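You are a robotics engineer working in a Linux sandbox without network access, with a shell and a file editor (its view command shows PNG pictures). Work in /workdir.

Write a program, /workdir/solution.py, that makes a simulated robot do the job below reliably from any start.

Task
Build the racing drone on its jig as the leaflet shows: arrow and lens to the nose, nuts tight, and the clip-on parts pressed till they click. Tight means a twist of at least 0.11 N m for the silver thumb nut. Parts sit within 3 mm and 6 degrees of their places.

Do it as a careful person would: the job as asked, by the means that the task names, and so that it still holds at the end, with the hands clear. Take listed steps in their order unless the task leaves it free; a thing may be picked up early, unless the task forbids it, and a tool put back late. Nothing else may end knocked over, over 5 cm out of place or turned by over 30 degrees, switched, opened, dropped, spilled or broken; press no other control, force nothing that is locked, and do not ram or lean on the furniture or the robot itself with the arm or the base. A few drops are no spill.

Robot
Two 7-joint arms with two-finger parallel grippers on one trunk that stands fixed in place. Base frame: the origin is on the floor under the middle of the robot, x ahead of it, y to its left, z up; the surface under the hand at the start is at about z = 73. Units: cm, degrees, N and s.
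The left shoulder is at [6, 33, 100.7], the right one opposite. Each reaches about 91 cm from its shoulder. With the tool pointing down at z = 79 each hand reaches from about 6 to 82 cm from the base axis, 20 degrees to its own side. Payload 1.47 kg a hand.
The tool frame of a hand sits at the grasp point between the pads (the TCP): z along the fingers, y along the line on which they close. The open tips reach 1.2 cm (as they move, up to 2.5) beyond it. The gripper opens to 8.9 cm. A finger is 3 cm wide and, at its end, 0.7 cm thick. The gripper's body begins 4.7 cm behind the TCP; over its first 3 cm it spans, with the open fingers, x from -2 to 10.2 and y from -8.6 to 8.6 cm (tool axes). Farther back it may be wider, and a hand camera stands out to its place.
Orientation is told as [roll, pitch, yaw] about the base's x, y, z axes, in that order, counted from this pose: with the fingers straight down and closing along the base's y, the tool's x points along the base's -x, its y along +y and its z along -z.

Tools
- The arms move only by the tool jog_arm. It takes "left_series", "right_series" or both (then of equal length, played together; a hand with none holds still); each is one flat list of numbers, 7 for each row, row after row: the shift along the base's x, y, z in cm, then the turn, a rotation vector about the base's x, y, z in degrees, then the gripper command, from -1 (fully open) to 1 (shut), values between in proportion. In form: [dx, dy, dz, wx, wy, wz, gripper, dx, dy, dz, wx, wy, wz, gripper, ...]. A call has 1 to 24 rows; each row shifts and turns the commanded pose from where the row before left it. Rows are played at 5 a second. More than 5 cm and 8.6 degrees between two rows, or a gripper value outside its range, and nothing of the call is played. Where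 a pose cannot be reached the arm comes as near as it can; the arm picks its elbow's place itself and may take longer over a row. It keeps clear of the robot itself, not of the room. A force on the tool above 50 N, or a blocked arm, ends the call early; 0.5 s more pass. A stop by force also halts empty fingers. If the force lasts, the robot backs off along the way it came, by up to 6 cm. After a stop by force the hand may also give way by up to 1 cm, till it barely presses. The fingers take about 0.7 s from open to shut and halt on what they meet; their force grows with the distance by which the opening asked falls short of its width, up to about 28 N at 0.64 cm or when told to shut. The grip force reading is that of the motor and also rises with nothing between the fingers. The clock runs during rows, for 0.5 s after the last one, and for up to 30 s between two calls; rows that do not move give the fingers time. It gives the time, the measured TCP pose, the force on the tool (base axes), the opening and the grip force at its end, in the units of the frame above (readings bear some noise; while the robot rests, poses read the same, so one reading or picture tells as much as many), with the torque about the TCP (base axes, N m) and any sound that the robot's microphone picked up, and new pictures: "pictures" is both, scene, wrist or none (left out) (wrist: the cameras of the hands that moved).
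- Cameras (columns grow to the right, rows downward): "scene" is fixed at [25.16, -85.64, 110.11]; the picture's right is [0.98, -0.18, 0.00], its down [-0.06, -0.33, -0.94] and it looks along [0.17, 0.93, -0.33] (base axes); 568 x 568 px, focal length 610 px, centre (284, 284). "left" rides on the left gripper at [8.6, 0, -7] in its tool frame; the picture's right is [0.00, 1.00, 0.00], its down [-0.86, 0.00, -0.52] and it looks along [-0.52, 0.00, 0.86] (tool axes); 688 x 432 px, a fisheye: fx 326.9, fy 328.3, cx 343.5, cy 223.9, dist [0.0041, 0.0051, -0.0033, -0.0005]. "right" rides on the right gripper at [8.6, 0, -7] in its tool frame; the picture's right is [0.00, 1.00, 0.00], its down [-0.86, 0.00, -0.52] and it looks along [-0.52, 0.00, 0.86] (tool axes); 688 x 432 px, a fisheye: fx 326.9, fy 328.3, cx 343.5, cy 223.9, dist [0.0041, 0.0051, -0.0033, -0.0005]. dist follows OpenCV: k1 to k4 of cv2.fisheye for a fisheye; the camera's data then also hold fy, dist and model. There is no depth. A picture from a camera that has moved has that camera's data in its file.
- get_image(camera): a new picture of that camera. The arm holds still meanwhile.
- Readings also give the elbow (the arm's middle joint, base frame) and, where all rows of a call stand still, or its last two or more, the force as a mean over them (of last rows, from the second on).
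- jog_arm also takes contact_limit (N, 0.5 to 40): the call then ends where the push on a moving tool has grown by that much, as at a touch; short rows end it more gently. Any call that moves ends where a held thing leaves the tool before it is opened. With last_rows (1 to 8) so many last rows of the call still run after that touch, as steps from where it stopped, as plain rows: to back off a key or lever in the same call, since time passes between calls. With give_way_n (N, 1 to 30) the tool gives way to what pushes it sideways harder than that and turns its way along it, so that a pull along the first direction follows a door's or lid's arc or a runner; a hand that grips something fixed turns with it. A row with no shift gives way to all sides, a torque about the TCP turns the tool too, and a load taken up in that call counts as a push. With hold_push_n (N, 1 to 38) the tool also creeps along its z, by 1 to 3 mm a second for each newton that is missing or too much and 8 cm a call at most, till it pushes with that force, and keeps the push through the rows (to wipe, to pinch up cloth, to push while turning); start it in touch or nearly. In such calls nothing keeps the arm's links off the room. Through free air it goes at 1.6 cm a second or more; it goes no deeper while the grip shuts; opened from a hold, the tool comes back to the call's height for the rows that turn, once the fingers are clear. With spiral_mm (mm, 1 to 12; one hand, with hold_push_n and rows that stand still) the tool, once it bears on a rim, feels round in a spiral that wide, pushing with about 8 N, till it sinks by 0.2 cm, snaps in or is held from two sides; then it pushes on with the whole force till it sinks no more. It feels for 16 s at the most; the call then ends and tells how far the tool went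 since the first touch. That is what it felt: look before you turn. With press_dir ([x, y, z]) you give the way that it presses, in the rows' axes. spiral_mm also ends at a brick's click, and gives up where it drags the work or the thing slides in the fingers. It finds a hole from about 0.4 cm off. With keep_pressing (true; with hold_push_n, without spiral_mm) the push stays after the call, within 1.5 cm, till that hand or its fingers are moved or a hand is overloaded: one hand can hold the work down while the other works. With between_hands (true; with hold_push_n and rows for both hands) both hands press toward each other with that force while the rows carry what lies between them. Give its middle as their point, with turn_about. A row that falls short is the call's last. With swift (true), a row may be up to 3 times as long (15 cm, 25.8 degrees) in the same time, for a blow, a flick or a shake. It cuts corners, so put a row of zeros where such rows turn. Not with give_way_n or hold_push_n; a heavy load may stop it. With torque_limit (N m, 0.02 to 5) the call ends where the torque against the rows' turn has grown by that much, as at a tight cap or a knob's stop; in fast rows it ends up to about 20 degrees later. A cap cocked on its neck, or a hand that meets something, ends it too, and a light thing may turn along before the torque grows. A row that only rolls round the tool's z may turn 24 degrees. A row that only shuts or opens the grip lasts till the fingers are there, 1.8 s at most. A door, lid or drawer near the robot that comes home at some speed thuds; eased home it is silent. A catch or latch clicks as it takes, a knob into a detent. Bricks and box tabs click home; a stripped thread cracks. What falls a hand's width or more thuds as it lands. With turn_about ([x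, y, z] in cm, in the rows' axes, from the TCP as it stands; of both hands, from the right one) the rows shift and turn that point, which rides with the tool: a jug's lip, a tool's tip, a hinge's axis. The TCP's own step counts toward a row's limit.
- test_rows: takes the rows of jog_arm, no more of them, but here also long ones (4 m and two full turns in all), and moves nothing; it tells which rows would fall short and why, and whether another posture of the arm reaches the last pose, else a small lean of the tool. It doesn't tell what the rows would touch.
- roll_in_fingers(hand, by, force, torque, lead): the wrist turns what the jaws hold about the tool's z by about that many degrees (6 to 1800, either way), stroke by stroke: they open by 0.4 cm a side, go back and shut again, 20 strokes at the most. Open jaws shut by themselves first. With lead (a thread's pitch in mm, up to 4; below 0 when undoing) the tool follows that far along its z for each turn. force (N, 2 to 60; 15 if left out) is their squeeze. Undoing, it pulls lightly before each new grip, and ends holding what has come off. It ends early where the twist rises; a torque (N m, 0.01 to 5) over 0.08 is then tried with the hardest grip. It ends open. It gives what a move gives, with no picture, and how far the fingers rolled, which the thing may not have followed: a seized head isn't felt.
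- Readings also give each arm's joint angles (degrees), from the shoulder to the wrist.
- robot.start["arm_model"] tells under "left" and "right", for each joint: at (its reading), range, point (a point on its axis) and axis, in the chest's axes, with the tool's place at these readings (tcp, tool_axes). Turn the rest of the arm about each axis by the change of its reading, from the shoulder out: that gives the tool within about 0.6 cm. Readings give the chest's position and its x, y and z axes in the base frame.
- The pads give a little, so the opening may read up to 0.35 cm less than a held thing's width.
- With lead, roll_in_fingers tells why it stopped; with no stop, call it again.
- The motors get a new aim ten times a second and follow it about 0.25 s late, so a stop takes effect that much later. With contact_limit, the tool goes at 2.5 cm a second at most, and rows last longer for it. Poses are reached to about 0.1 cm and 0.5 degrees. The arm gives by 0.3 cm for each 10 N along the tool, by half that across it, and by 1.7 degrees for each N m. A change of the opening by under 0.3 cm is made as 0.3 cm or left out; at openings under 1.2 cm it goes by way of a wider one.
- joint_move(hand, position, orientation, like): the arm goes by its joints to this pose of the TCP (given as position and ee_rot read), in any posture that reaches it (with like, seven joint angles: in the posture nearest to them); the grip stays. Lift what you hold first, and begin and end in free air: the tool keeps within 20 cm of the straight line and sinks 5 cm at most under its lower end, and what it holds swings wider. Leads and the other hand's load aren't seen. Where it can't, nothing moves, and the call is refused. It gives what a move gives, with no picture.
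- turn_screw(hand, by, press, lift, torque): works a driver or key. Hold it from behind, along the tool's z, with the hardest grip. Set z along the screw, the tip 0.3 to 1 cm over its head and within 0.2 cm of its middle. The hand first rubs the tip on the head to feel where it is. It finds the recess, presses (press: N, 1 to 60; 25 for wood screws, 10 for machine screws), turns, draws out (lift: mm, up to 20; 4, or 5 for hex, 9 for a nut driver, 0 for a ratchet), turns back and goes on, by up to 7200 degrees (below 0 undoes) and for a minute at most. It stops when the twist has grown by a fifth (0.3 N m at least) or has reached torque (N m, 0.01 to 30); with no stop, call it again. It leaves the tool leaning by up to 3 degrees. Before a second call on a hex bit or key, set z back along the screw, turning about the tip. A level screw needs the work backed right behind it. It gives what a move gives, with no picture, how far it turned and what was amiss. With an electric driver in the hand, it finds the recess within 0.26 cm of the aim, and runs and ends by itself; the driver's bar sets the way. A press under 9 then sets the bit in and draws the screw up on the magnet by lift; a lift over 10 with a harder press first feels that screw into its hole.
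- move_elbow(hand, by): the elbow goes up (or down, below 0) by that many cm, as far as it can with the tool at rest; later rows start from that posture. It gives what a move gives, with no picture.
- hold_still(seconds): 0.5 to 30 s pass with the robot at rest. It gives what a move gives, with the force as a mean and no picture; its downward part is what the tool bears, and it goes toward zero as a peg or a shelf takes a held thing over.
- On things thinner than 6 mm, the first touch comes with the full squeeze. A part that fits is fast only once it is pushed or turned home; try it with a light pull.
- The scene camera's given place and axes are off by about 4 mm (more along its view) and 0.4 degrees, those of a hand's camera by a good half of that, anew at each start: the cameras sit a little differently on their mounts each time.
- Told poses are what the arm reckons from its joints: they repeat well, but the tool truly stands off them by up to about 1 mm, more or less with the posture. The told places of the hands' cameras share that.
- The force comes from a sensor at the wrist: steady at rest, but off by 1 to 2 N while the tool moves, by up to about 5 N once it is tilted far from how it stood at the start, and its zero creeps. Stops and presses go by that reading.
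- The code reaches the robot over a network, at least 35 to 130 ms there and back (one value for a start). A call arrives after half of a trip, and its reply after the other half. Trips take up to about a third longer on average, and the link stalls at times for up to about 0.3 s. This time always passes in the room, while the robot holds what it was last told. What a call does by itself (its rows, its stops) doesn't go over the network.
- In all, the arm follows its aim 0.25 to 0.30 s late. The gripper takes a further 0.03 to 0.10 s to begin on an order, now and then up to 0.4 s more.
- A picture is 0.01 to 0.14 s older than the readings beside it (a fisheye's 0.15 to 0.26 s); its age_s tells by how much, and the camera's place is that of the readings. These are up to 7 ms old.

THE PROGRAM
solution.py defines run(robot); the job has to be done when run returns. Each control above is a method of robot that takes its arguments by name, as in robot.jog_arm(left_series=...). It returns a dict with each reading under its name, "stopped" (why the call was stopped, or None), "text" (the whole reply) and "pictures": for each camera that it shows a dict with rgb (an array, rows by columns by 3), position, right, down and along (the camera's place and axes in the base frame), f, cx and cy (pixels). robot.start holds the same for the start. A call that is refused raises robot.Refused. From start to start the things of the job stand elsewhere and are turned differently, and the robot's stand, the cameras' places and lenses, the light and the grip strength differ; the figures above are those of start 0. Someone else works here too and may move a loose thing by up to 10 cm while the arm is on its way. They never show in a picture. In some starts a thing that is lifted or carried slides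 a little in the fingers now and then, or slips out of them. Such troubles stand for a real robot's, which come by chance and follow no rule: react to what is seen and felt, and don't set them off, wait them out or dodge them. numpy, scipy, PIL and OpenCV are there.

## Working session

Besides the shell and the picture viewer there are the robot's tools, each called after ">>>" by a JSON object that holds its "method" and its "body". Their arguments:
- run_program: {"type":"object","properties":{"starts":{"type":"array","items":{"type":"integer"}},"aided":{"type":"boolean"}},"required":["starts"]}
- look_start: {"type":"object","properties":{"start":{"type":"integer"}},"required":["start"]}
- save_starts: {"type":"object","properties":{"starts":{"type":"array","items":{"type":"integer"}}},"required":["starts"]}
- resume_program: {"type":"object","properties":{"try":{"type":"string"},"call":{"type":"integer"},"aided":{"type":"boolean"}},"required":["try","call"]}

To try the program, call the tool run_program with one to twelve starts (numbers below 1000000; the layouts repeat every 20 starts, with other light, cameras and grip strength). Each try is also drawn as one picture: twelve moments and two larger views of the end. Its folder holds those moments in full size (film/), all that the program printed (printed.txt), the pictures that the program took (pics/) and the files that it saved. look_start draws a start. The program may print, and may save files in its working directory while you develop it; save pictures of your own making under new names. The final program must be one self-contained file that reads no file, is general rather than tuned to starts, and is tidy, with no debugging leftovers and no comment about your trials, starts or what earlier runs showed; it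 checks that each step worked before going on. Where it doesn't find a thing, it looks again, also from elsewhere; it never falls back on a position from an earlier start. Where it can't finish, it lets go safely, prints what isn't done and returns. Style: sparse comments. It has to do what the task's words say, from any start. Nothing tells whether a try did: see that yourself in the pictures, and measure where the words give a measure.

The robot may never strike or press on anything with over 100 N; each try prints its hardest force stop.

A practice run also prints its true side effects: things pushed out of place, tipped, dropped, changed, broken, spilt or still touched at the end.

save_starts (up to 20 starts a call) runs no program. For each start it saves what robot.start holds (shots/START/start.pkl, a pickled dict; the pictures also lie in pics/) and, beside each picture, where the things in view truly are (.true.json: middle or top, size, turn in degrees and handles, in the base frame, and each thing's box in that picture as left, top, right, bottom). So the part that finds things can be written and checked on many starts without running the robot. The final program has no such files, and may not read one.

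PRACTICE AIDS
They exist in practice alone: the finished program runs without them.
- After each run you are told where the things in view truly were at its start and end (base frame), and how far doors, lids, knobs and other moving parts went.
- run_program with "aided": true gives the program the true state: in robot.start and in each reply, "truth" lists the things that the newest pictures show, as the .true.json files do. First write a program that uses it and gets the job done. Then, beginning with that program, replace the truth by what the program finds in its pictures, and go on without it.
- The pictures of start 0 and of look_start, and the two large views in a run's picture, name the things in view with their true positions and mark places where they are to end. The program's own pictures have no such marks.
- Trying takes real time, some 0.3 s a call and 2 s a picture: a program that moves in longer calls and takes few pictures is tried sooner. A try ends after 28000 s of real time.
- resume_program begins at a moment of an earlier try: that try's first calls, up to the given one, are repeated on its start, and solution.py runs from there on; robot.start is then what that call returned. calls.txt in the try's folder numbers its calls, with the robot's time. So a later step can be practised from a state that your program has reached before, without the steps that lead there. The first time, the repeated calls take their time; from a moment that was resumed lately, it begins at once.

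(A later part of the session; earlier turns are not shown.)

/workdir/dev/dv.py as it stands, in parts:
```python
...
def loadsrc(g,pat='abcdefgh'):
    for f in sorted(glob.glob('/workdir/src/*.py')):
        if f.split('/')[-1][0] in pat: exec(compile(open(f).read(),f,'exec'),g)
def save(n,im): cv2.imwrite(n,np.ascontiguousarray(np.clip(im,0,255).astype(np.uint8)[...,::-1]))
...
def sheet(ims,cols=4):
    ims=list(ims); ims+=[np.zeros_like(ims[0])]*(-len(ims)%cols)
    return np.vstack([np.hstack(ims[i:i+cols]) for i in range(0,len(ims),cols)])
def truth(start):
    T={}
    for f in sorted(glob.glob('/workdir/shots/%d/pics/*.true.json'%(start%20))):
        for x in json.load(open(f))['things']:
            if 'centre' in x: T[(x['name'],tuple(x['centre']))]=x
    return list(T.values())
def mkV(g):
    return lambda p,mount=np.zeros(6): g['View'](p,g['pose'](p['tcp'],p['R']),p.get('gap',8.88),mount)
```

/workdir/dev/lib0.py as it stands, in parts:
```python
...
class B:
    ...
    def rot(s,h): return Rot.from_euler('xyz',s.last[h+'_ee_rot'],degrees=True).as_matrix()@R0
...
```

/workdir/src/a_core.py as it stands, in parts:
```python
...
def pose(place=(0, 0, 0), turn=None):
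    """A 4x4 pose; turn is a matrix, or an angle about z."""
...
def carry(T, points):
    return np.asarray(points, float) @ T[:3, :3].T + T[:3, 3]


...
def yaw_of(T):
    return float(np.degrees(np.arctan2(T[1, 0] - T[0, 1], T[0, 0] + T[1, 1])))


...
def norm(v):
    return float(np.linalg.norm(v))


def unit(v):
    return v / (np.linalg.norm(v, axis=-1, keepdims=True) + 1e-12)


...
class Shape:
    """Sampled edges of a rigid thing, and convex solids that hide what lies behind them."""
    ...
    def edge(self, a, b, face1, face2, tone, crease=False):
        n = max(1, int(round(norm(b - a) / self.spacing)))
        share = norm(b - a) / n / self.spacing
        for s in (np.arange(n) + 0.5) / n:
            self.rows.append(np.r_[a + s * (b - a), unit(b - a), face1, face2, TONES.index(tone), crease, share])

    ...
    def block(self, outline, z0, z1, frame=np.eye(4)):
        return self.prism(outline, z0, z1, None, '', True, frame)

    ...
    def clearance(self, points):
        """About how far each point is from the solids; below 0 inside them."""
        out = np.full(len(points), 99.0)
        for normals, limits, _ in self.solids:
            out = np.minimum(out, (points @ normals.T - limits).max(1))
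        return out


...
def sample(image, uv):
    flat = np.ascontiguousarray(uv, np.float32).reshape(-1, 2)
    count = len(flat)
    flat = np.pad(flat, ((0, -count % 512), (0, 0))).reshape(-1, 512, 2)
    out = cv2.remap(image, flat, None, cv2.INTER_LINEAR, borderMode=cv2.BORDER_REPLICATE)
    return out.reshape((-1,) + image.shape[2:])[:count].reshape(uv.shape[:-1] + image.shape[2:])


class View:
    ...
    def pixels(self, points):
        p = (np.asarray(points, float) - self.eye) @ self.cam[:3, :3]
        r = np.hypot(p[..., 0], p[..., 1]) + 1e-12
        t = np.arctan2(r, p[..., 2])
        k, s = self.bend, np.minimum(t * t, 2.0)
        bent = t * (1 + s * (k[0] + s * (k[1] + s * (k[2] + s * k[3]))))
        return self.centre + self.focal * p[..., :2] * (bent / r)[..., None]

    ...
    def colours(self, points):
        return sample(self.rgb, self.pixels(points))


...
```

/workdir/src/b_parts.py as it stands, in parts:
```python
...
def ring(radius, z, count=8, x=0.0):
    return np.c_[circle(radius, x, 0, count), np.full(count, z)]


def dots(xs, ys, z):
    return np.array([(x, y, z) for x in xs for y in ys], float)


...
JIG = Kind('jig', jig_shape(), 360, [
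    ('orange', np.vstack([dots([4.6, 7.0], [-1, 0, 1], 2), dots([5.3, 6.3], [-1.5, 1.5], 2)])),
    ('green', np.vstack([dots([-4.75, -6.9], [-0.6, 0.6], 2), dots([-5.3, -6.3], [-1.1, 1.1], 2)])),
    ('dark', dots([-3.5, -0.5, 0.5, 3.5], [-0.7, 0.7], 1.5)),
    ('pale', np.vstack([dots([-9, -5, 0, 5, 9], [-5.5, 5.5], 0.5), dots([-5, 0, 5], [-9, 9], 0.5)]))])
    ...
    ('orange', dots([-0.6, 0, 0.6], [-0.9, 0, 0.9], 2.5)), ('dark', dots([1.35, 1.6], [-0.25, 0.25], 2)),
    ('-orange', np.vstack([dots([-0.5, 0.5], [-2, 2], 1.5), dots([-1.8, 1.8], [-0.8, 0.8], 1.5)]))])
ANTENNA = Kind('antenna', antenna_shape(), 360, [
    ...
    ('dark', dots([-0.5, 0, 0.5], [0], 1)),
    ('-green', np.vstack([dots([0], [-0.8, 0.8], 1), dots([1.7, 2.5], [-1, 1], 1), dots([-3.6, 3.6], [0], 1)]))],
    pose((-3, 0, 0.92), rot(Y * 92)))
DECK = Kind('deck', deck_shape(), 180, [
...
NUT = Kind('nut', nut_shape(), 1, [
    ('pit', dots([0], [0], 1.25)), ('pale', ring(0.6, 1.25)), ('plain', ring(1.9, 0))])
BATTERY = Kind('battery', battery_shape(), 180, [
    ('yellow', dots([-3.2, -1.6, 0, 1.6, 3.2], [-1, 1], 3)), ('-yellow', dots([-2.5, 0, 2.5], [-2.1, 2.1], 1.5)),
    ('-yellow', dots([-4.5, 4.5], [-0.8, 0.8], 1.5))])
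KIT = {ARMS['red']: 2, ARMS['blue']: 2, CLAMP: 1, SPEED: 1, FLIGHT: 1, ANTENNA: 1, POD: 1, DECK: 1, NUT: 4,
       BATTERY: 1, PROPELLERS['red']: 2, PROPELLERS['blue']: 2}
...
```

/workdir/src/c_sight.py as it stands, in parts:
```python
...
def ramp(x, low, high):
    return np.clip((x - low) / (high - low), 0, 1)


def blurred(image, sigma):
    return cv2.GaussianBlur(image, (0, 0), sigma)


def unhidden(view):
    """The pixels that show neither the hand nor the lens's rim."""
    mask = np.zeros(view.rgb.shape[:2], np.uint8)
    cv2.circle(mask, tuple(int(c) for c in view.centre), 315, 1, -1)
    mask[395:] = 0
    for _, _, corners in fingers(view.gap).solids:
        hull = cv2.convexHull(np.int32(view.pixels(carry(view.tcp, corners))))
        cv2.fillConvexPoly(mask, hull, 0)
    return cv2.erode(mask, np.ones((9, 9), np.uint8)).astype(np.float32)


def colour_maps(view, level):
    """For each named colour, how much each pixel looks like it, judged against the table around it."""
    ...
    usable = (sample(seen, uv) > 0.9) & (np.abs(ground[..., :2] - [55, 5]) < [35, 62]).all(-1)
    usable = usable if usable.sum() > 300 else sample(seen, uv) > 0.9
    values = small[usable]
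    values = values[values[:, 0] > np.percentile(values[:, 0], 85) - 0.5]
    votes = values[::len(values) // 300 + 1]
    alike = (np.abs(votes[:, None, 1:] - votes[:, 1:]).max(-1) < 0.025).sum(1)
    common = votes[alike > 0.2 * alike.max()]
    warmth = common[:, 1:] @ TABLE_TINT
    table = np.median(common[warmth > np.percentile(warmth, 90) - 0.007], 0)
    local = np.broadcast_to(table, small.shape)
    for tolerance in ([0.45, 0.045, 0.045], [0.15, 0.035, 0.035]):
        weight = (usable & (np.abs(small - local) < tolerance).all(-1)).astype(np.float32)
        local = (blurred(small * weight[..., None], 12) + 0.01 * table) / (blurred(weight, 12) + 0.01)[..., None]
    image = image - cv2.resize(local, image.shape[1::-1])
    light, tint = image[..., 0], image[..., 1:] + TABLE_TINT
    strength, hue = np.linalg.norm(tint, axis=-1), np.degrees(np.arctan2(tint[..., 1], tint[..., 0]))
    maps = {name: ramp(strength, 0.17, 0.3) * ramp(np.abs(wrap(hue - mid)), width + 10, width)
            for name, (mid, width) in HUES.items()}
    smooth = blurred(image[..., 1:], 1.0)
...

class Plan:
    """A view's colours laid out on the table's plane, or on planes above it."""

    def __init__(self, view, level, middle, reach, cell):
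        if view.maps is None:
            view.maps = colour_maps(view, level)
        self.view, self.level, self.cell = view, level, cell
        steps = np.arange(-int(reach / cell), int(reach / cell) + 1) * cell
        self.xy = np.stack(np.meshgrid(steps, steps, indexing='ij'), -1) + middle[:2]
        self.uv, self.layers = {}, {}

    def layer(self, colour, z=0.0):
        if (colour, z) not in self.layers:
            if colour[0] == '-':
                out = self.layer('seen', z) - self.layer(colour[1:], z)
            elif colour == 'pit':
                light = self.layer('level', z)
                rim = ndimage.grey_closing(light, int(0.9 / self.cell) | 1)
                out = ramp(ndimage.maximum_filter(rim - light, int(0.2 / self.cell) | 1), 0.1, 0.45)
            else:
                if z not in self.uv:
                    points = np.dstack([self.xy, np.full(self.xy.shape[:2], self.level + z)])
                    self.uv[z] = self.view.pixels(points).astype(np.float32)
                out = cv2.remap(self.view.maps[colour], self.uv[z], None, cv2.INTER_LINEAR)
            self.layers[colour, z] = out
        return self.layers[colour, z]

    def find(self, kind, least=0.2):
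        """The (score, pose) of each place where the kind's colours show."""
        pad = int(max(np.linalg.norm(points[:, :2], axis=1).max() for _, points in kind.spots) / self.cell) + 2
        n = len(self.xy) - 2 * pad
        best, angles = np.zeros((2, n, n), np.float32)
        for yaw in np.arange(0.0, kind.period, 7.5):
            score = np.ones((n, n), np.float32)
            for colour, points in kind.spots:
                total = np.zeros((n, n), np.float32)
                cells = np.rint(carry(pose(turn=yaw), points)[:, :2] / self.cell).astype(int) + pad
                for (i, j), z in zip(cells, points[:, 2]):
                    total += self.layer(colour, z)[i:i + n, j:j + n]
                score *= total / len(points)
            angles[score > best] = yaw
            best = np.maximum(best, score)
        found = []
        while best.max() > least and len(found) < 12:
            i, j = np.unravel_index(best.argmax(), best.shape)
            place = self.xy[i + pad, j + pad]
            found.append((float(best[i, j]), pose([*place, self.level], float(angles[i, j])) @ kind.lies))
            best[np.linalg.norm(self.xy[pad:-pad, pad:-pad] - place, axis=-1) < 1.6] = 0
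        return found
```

View /workdir/view/a.png

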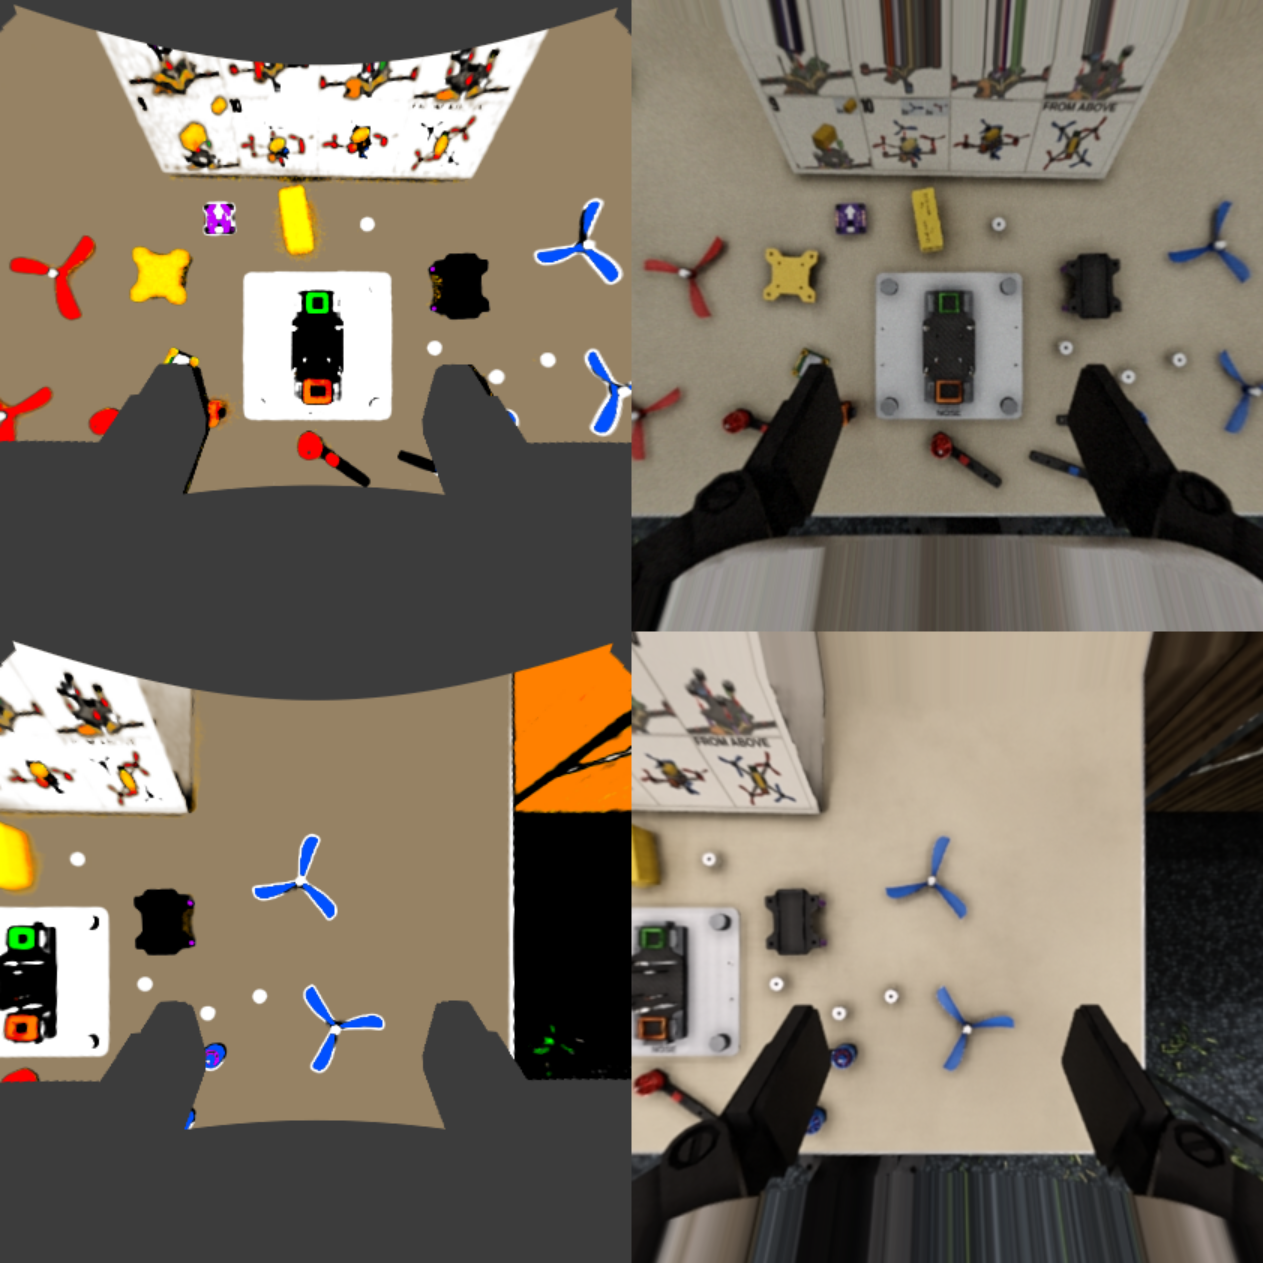

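```bash
cd /workdir; python - <<'E'
import re
p='src/c_sight.py'; s=open(p).read()
s=s.replace("np.ones((9, 9), np.uint8)).astype","np.ones((15, 15), np.uint8)).astype")
s+='''

class Thing:
    def __init__(self, kind, T):
        self.kind, self.T = kind, T

    @property
    def place(self):
        return (self.T @ inv(self.kind.lies))[:3, 3]

    def covers(self, points, margin):
        """Which points lie within the margin of its outline, seen from above."""
        hull = cv2.convexHull(np.float32(carry(self.T, self.kind.shape.corners)[:, :2]))
        return np.array([cv2.pointPolygonTest(hull, (float(x), float(y)), True) > -margin for x, y in points[:, :2]])


class Table:
    """Where the table is bare, and where the leaflet stands, from views of all of it."""
    CELL = 0.5

    def __init__(self, views, level):
        plans = [Plan(view, level, np.array([58.0, 4.0]), 80, self.CELL) for view in views]
        self.xy, self.level = plans[0].xy, level
        near = [np.linalg.norm(self.xy - view.eye[:2], axis=-1) < 1.2 * (view.eye[2] - level) for view in views]
        plain, pale = (np.max([p.layer(c) * n for p, n in zip(plans, near)], 0) > 0.5 for c in ('plain', 'pale'))
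        self.bare = ndimage.binary_opening(plain, iterations=1)
        self.rim = self.hull(self.largest(ndimage.binary_opening(plain, iterations=3)))
        self.paper = ndimage.binary_opening(ndimage.binary_fill_holes(pale & ~plain), iterations=3)
        self.leaflet = None

    @staticmethod
    def largest(mask):
        labels, count = ndimage.label(mask)
        return labels == 1 + np.argmax(np.bincount(labels.ravel(), minlength=2)[1:]) if count else mask

    def hull(self, mask):
        return cv2.convexHull(np.float32(self.xy[mask]))

    def find_leaflet(self, jig):
        """Takes the leaflet as a wedge that leans back from its front edge."""
        local = carry(inv(jig), np.dstack([self.xy, np.zeros(self.xy.shape[:2])]))
        blob = ndimage.binary_closing(self.paper & (np.abs(local[..., :2]).max(-1) > 11.5), iterations=3)
        blob = self.largest(blob & self.within(self.xy, 1.0))
        ends = carry(jig, [[-19, 22, 0], [-19, -22, 0]])[:, :2]
        if blob.sum() * self.CELL ** 2 > 80:
            corners = cv2.approxPolyDP(self.hull(blob), 1.5, True)[:, 0].astype(float)
            sides = np.stack([corners, np.roll(corners, -1, 0)], 1)
            facing = np.linalg.norm(sides[:, 1] - sides[:, 0], axis=1) - np.linalg.norm(
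                sides.mean(1) - jig[:2, 3], axis=1)
            ends = sides[facing.argmax()]
        middle, along = np.r_[ends.mean(0), self.level], unit(np.r_[ends[1] - ends[0], 0])
        along *= np.sign(np.cross(along, Z) @ (middle - jig[:3, 3]))
        half = max(norm(ends[1] - ends[0]) / 2, 21) + 1.5
        frame = pose(middle, np.array([np.cross(along, Z), Z, -along]).T)
        self.leaflet = Shape().block([[-0.5, -1], [24, -1], [24, 29], [13.5, 29]], -half, half, frame)

    def within(self, xy, margin):
        corners = self.rim[:, 0]
        sides = unit(np.roll(corners, -1, 0) - corners)
        inward = np.c_[-sides[:, 1], sides[:, 0]]
        return (xy @ inward.T - (corners * inward).sum(1) > margin).all(-1)

    def holds(self, place):
        return self.within(place[:2], 0.5) and self.leaflet.clearance(place[None])[0] > 0.5


def sightings(views, level, kinds, cell=0.2):
    """Each (score, thing) that the views suggest, the best first."""
    found = []
    for view in views:
        height = view.eye[2] - level
        plan = Plan(view, level, view.eye, height + 2, cell)
        for kind in kinds:
            for score, T in plan.find(kind):
                found.append((score * (1 - 0.25 * norm(T[:2, 3] - view.eye[:2]) / height), Thing(kind, T)))
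    return sorted(found, key=lambda item: -item[0])


def sort_out(found, wanted, table, taken):
    """Picks the wanted number of each kind, none of them on top of another."""
    things = []
    for score, thing in found:
        if sum(t.kind is thing.kind for t in things) < wanted[thing.kind] and table.holds(thing.place):
            core = carry(thing.T @ inv(thing.kind.lies), thing.kind.spots[0][1])
            if all(other.kind.shape.clearance(carry(inv(other.T), np.c_[core[:, :2], np.full(len(core), z)])).min() > 0.1
                   for other in taken + things for z in table.level + np.array([0.3, 1.3, 2.9])):
                thing.score = score
                things.append(thing)
    return things
'''
open(p,'w').write(s)
E
cd dev; cat > s5.py <<'E'
from dv import *; loadsrc(globals(),'abc'); V=mkV(globals())
ims=[]
for st in sys.argv[2:]:
    ps=pickle.load(open('/workdir/runs/%s_start%s/pics.pkl'%(sys.argv[1],st),'rb')); t=time.time()
    vs=[V(p) for p in ps]; tb=Table(vs,73.); f=sightings(vs,73.,[JIG,*KIT])
    sj,jig=[x for x in f if x[1].kind is JIG][0]; tb.find_leaflet(jig.T)
    f=[x for x in f if x[1].kind is not JIG]
    th=sort_out(f,KIT,tb,[jig]); extra=sort_out(f,{k:1 for k in KIT},tb,[jig]+th)
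    err=[]
    for x in truth(int(st)):
        c=np.array(x['centre']); ks=[a for a in th if a.kind.name.split()[-1] in x['name'] and (a.kind.name.split()[0] in x['name'])]
        d=[norm((carry(a.T,(a.kind.shape.corners.min(0)+a.kind.shape.corners.max(0))/2)-c)[:2]) for a in ks]
        if (not d or min(d)>1.0) and 'prop' not in x['name']: err.append((x['name'],np.round(min(d or [99]),1)))
    print(st,len(th),'jig %.2f'%sj,np.round(jig.T[:2,3],1),yaw_of(jig.T).__round__(),'low',[(a.kind.name,round(a.score,2)) for a in th[-3:]],'extra',[(a.kind.name,round(a.score,2)) for a in extra[:3]],err,round(time.time()-t,1))
    im=np.zeros(tb.xy.shape[:2]+(3,),np.uint8); im[tb.bare]=(120,110,90); im[tb.paper]=255
    px=lambda p:np.int32((np.asarray(p)[...,:2]-tb.xy[0,0])/.5)[...,::-1]
    cv2.polylines(im,[px(tb.rim)],True,(0,255,0)); cv2.polylines(im,[cv2.convexHull(px(tb.leaflet.corners))],True,(255,0,0))
    for a in th+[jig]:
        for s in a.kind.shape.solids: cv2.polylines(im,[cv2.convexHull(px(carry(a.T,s[2])))],True,(0,200,255))
    ims.append(im[::-1,::-1][40:260])
save('/workdir/view/a.png',sheet(ims,4))
E
python s5.py 007 1 2 5 6 8 9 11 13 15 18
```

```text
1 19 jig 0.77 [53.7  7.8] 180 low [('blue arm', np.float64(0.67)), ('battery', np.float64(0.6)), ('red arm', np.float64(0.51))] extra [('red propeller', np.float64(0.96)), ('blue propeller', np.float64(0.91)), ('nut', np.float64(0.68))] [] 6.9
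2 19 jig 0.67 [43.4  3.1] 180 low [('battery', np.float64(0.73)), ('blue arm', np.float64(0.7)), ('antenna', np.float64(0.68))] extra [('red propeller', np.float64(0.95)), ('blue propeller', np.float64(0.94)), ('nut', np.float64(0.77))] [] 6.3
5 19 jig 0.96 [48.9  8. ] 180 low [('battery', np.float64(0.61)), ('blue arm', np.float64(0.54)), ('antenna', np.float64(0.25))] extra [('red propeller', np.float64(0.96)), ('blue propeller', np.float64(0.92)), ('nut', np.float64(0.75))] [('orange camera pod', np.float64(76.8)), ('green antenna mount', np.float64(63.3)), ('silver thumb nut', np.float64(6.0))] 6.2
6 19 jig 0.88 [43.4  8.1] 180 low [('blue arm', np.float64(0.57)), ('battery', np.float64(0.43)), ('red arm', np.float64(0.17))] extra [('blue propeller', np.float64(0.92)), ('red propeller', np.float64(0.92)), ('nut', np.float64(0.69))] [('red motor arm', np.float64(13.3)), ('silver thumb nut', np.float64(4.2)), ('yellow clip-in battery', np.float64(1.7))] 6.3
8 19 jig 0.99 [43.3  8. ] 180 low [('battery', np.float64(0.53)), ('antenna', np.float64(0.35)), ('blue arm', np.float64(0.19))] extra [('red propeller', np.float64(0.95)), ('blue propeller', np.float64(0.93)), ('nut', np.float64(0.81))] [('green antenna mount', np.float64(64.7))] 6.1
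9 19 jig 0.85 [63.7  7.8] 180 low [('blue arm', np.float64(0.57)), ('battery', np.float64(0.55)), ('blue arm', np.float64(0.47))] extra [('red propeller', np.float64(0.96)), ('blue propeller', np.float64(0.93)), ('camera pod', np.float64(0.53))] [] 6.2
11 19 jig 0.85 [43.6 -2. ] 180 low [('camera pod', np.float64(0.58)), ('blue arm', np.float64(0.56)), ('deck', np.float64(0.26))] extra [('red propeller', np.float64(0.95)), ('blue propeller', np.float64(0.93)), ('nut', np.float64(0.67))] [('drone top deck', np.float64(68.4)), ('orange camera pod', np.float64(60.7))] 6.6
13 19 jig 0.83 [48.6 12.8] 180 low [('speed board', np.float64(0.4)), ('battery', np.float64(0.39)), ('blue arm', np.float64(0.34))] extra [('red propeller', np.float64(0.96)), ('blue propeller', np.float64(0.94)), ('nut', np.float64(0.65))] [('yellow clip-in battery', np.float64(67.7))] 6.7
15 19 jig 0.81 [63.8  8.2] 180 low [('blue arm', np.float64(0.68)), ('camera pod', np.float64(0.6)), ('battery', np.float64(0.45))] extra [('blue propeller', np.float64(0.93)), ('red propeller', np.float64(0.91)), ('nut', np.float64(0.5))] [] 6.7
18 19 jig 0.90 [58.5 13.2] 180 low [('blue arm', np.float64(0.79)), ('blue arm', np.float64(0.76)), ('battery', np.float64(0.53))] extra [('red propeller', np.float64(0.94)), ('blue propeller', np.float64(0.9)), ('camera pod', np.float64(0.65))] [] 6.8
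```

View /workdir/view/a.png

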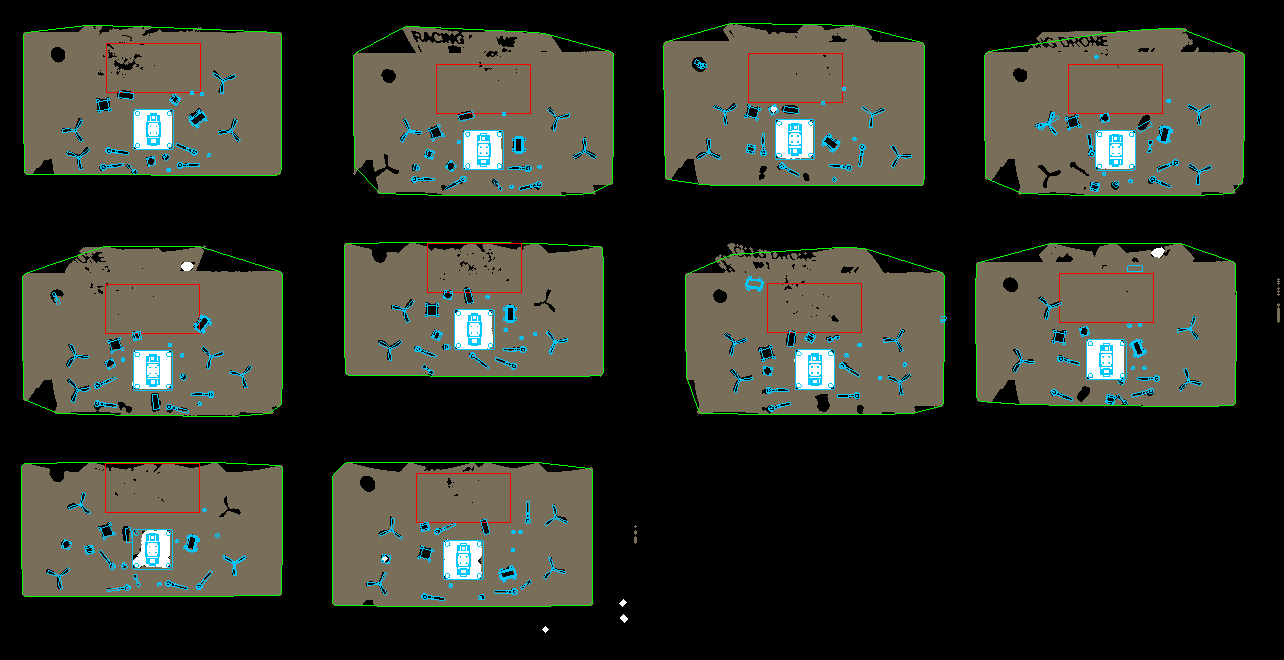

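```bash
cd /workdir/dev; cat > s4.py <<'E'
from dv import *; loadsrc(globals(),'abc'); V=mkV(globals())
ims=[]
for st,jx in zip((1,2,5,6,8,11,13,15),(53.7,43.4,48.9,43.4,43.3,43.6,48.6,63.8)):
    ps=pickle.load(open('/workdir/runs/007_start%s/pics.pkl'%st,'rb'))
    v=V(ps[2 if jx>52 else 3]); P=Plan(v,73,np.array([jx+22,8]),32,.2)
    L=P.layer('level'); 
    a=np.dstack([P.layer('bare')*255,P.layer('plain')*255,P.layer('pale')*255])
    ims+=[v.colours(np.dstack([P.xy,np.full(P.xy.shape[:2],73)]))[::-1,::-1][80:240],a[::-1,::-1][80:240]]
save('/workdir/view/a.png',sheet(ims,4))
E
python s4.py
```

```text
(no output)
```

View /workdir/view/a.png

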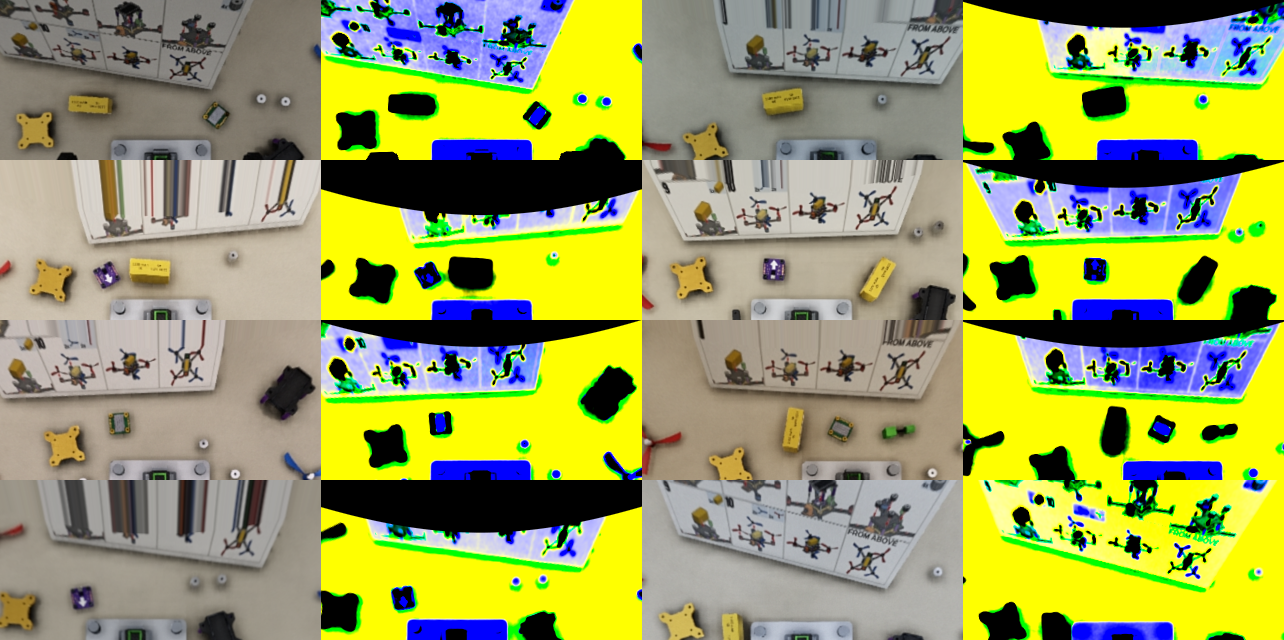

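```bash
cd /workdir; python - <<'E'
p='src/c_sight.py'; s=open(p).read()
s=s[:s.index('class Plan:')]
s=s.replace("np.percentile(warmth, 90) - 0.007], 0)","np.percentile(warmth, 85) - 0.002], 0)").replace("([0.45, 0.045, 0.045], [0.15, 0.035, 0.035])","([0.45, 0.028, 0.028], [0.15, 0.025, 0.025])")
s+='''class Plan:
    """The colours of one or more views, laid out on the table's plane or on planes above it."""

    def __init__(self, views, level, middle, reach, cell):
        for view in views:
            view.maps = view.maps or colour_maps(view, level)
        self.views, self.level, self.cell = views, level, cell
        steps = np.arange(-int(reach / cell), int(reach / cell) + 1) * cell
        self.xy = np.stack(np.meshgrid(steps, steps, indexing='ij'), -1) + middle[:2]
        self.sources, self.layers = {}, {}

    def source(self, z):
        if z not in self.sources:
            points = np.dstack([self.xy, np.full(self.xy.shape[:2], self.level + z)])
            uvs = [view.pixels(points).astype(np.float32) for view in self.views]
            weights = np.ones((1, 1, 1), np.float32)
            if len(uvs) > 1:
                weights = np.float32([sample(view.maps['seen'], uv) * unit(view.eye - points)[..., 2] ** 12
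                                      for view, uv in zip(self.views, uvs)])
                weights /= weights.sum(0) + 1e-4
            self.sources[z] = list(zip(self.views, uvs, weights))
        return self.sources[z]

    def layer(self, colour, z=0.0):
        if (colour, z) not in self.layers:
            if colour[0] == '-':
                out = self.layer('seen', z) - self.layer(colour[1:], z)
            elif colour in ('pit', 'crease'):
                width, low, high = (0.9, 0.1, 0.45) if colour == 'pit' else (3.0, 0.05, 0.3)
                light = self.layer('level', z)
                depth = ndimage.grey_closing(light, int(width / self.cell) | 1) - light
                out = ramp(ndimage.maximum_filter(depth, int(0.2 / self.cell) | 1), low, high)
            else:
                out = sum(w * cv2.remap(view.maps[colour], uv, None, cv2.INTER_LINEAR)
                          for view, uv, w in self.source(z))
            self.layers[colour, z] = out
        return self.layers[colour, z]

    def match(self, spots, yaws, least):
        """The (score, pose) of each place where these spots show their colours."""
        pad = int(max(np.linalg.norm(points[:, :2], axis=1).max() for _, points in spots) / self.cell) + 2
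        n = len(self.xy) - 2 * pad
        best, angles = np.zeros((2, n, n), np.float32)
        for yaw in yaws:
            score = np.ones((n, n), np.float32)
            for colour, points in spots:
                total = np.zeros((n, n), np.float32)
                cells = np.rint(carry(pose(turn=yaw), points)[:, :2] / self.cell).astype(int) + pad
                for (i, j), z in zip(cells, points[:, 2]):
                    total += self.layer(colour, z)[i:i + n, j:j + n]
                score *= total / len(points)
            angles[score > best] = yaw
            best = np.maximum(best, score)
        xy, found = self.xy[pad:-pad, pad:-pad], []
        best += 0.02 * blurred(best, 1.5)
        while best.max() > least and len(found) < 15:
            cell = np.unravel_index(best.argmax(), best.shape)
            found.append((float(best[cell]), pose([*xy[cell], self.level], float(angles[cell]))))
            best[np.linalg.norm(xy - xy[cell], axis=-1) < 1.6] = 0
        return found

    def find(self, kind, least=0.2):
        return [Thing(kind, T @ kind.lies, score)
                for score, T in self.match(kind.spots, np.arange(0.0, kind.period, 7.5), least)]


class Thing:
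    def __init__(self, kind, T, score=1.0):
        self.kind, self.T, self.score = kind, T, score

    @property
    def place(self):
        return (self.T @ inv(self.kind.lies))[:3, 3]


def sightings(views, level, kinds):
    """Each thing that the views suggest, the likeliest first."""
    found = []
    for view in views:
        height = view.eye[2] - level
        plan = Plan([view], level, view.eye, height, 0.2)
        for thing in (thing for kind in kinds for thing in plan.find(kind)):
            thing.score *= 1 - 0.25 * norm(thing.place[:2] - view.eye[:2]) / height
            found.append(thing)
    return sorted(found, key=lambda thing: -thing.score)


class Table:
    """Where the table is bare, and where the leaflet stands, from views of all of it."""

    def __init__(self, views, level, jig):
        plan = Plan(views, level, np.array([58.0, 4.0]), 76, 0.4)
        self.xy, self.level, self.cell = plan.xy, level, plan.cell
        self.bare = plan.layer('plain') > 0.5
        labels, _ = ndimage.label(ndimage.binary_opening(self.bare, iterations=3))
        top = labels == 1 + np.argmax(np.bincount(labels.ravel(), minlength=2)[1:])
        self.rim = cv2.convexHull(np.float32(self.xy[top]))[:, 0]
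        self.leaflet = self.find_leaflet(Plan(views, level, carry(jig, [-22, 0, 0]), 45, 0.25), jig)

    def find_leaflet(self, plan, jig):
        """Finds the shadow along the leaflet's foot, and takes the leaflet as a wedge that leans back from it."""
        along = np.arange(-20.5, 21, 1.0)
        spots = [('crease', dots([0], along, 0)), ('plain', dots([1.5, 2.5], along[::2], 0)),
                 ('-crease', dots([0], [-23.5, -22.5, 22.5, 23.5], 0)), ('-bare', dots([-3, -5, -7], along[::2], 0))]
        found = [T for _, T in plan.match(spots, yaw_of(jig) + np.arange(-30, 30.1, 1.0), 0.05)
                 if carry(inv(jig), T[:3, 3])[0] < -13]
        foot, half = (found[0], 22.5) if found else (jig @ pose((-19, 0, 0)), 35)
        return Shape().block([[0.3, -1], [0.3, 0], [-13.5, 29], [-45, 29], [-45, -1]], -half, half,
                             foot @ pose(turn=rot(X * 90)))

    def within(self, xy, margin):
        sides = unit(np.roll(self.rim, -1, 0) - self.rim)
        inward = np.c_[-sides[:, 1], sides[:, 0]]
        return (xy @ inward.T - (self.rim * inward).sum(1) > margin).all(-1)

    def cells(self, points):
        return np.clip(np.rint((points[..., :2] - self.xy[0, 0]) / self.cell), 0, len(self.xy) - 1).astype(np.int32)

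    def footprint(self, things):
        mask = np.zeros(self.bare.shape, np.uint8)
        for thing in things:
            for _, _, corners in thing.kind.shape.solids:
                cv2.fillConvexPoly(mask, cv2.convexHull(self.cells(carry(thing.T, corners))[:, ::-1].copy()), 1)
        return mask > 0

    def sort_out(self, found, wanted, taken):
        """Picks the wanted number of each kind, none of them on top of another."""
        things, mask = [], self.footprint(taken)
        for thing in found:
            if sum(t.kind is thing.kind for t in things) >= wanted.get(thing.kind, 0):
                continue
            core = carry(thing.T @ inv(thing.kind.lies), thing.kind.spots[0][1])
            if (self.within(thing.place[:2], 0.5) and self.leaflet.clearance(thing.place[None])[0] > 0.5
                    and mask[tuple(self.cells(core).T)].mean() < 0.2):
                things.append(thing)
                mask |= ndimage.binary_dilation(self.footprint([thing]), iterations=2)
        return things
'''
open(p,'w').write(s)
p='src/b_parts.py'; s=open(p).read()
s=s.replace("""dots([-1.8, 1.8], [-0.8, 0.8], 1.5)]))])""","""dots([-1.8, 1.8], [-0.8, 0.8], 1.5)])),
    ('plain', ring(3.2, 0))])""")
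s=s.replace("""dots([-3.6, 3.6], [0], 1)]))],
    pose""","""dots([-3.6, 3.6], [0], 1)])),
    ('plain', dots([-2, 0, 2], [-2.2, 2.2], 0))], pose""")
s=s.replace("""    ('yellow', dots([-3.2, -1.6, 0, 1.6, 3.2], [-1, 1], 3)), ('-yellow', dots([-2.5, 0, 2.5], [-2.1, 2.1], 1.5)),
    ('-yellow', dots([-4.5, 4.5], [-0.8, 0.8], 1.5))])""","""    ('yellow', dots([-3.2, -1.6, 0, 1.6, 3.2], [-1, 1], 3)), ('yellow', dots([-3.2, 0, 3.2], [-1, 1], 0)),
    ('-yellow', np.vstack([dots([-2.5, 0, 2.5], [-2.1, 2.1], z) for z in (0, 3)] + [dots([-4.4, 4.4], [0], 3)]))])""")
s=s.replace("('pit', dots([0], [0], 1.25)), ('pale', ring(0.6, 1.25)), ('plain', ring(1.9, 0))])","('pit', dots([0], [0], 1.25)), ('pale', ring(0.6, 1.25)), ('plain', ring(1.9, 0)), ('-pale', ring(1.4, 1.25))])")
open(p,'w').write(s)
E
cd dev; cat > s5.py <<'E'
from dv import *; loadsrc(globals(),'abc'); V=mkV(globals())
ims=[]
for st in sys.argv[2:]:
    ps=pickle.load(open('/workdir/runs/%s_start%s/pics.pkl'%(sys.argv[1],st),'rb')); t=time.time()
    vs=[V(p) for p in ps if p['tag']=='survey']; f=sightings(vs,73.,[JIG,*KIT])
    jig=[x for x in f if x.kind is JIG][0]; tb=Table(vs,73.,jig.T)
    th=tb.sort_out(f,KIT,[jig]); extra=tb.sort_out(f,{k:1 for k in KIT},[jig]+th)
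    err=[]
    for x in truth(int(st)):
        c=np.array(x['centre']); ks=[a for a in th if a.kind.name.split()[-1] in x['name'] and (a.kind.name.split()[0] in x['name'])]
        d=[norm((carry(a.T,(a.kind.shape.corners.min(0)+a.kind.shape.corners.max(0))/2)-c)[:2]) for a in ks]
        if (not d or min(d)>1.0) and 'prop' not in x['name']: err.append('%s@%s %.1f'%(x['name'].split()[-1],c[:2].round(),min(d or [99])))
    F=lambda L:', '.join('%s %.2f'%(a.kind.name,a.score) for a in L)
    print(st,len(th),'jig %.2f'%jig.score,'| low',F(th[-3:]),'| extra',F(extra[:2]),'|',err,round(time.time()-t,1))
    P=Plan(vs,73.,np.array([58.,4]),76,.4); im=np.uint8(np.clip(sum(w[...,None]*sample(v.rgb,uv) for v,uv,w in P.source(0.)),0,255)).copy()
    px=lambda p:tb.cells(np.asarray(p))[...,::-1].copy()
    cv2.polylines(im,[px(tb.rim)],True,(0,255,0)); cv2.polylines(im,[cv2.convexHull(px(tb.leaflet.corners))],True,(255,0,0))
    for a in th+[jig]:
        for s in a.kind.shape.solids: cv2.polylines(im,[cv2.convexHull(px(carry(a.T,s[2])))],True,(0,255,255))
    ims.append(im[::-1,::-1][80:310])
save('/workdir/view/a.png',sheet(ims,4))
E
python s5.py 007 1 2 5 6 8 9 11 13 15 18
```

```text
1 19 jig 0.77 | low battery 0.78, blue arm 0.67, red arm 0.52 | extra camera pod 0.49, nut 0.28 | [] 5.5
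2 19 jig 0.68 | low battery 0.67, antenna 0.57, red propeller 0.56 | extra camera pod 0.37, nut 0.32 | [] 5.6
5 18 jig 0.97 | low blue arm 0.54, camera pod 0.52, nut 0.52 | extra camera pod 0.36, nut 0.29 | ['mount@[32. 23.] 99.0'] 5.9
6 18 jig 0.88 | low blue arm 0.65, blue arm 0.57, battery 0.53 | extra nut 0.37, camera pod 0.37 | ['arm@[33. 26.] 13.3'] 5.8
8 18 jig 1.00 | low battery 0.68, blue arm 0.64, blue arm 0.19 | extra camera pod 0.37, nut 0.33 | ['mount@[25. 21.] 99.0'] 6.0
9 19 jig 0.86 | low camera pod 0.63, blue arm 0.58, blue arm 0.47 | extra nut 0.36, camera pod 0.27 | [] 6.3
11 19 jig 0.86 | low blue arm 0.57, camera pod 0.55, deck 0.27 | extra camera pod 0.36, nut 0.35 | ['deck@[28. -6.] 68.4'] 6.1
13 18 jig 0.84 | low camera pod 0.69, speed board 0.40, blue arm 0.23 | extra camera pod 0.39, deck 0.34 | ['battery@[31. 24.] 99.0'] 5.8
15 19 jig 0.82 | low blue arm 0.69, camera pod 0.54, battery 0.49 | extra nut 0.37, camera pod 0.31 | [] 5.8
18 19 jig 0.92 | low blue arm 0.80, blue arm 0.77, battery 0.65 | extra nut 0.31, camera pod 0.30 | [] 5.8
```

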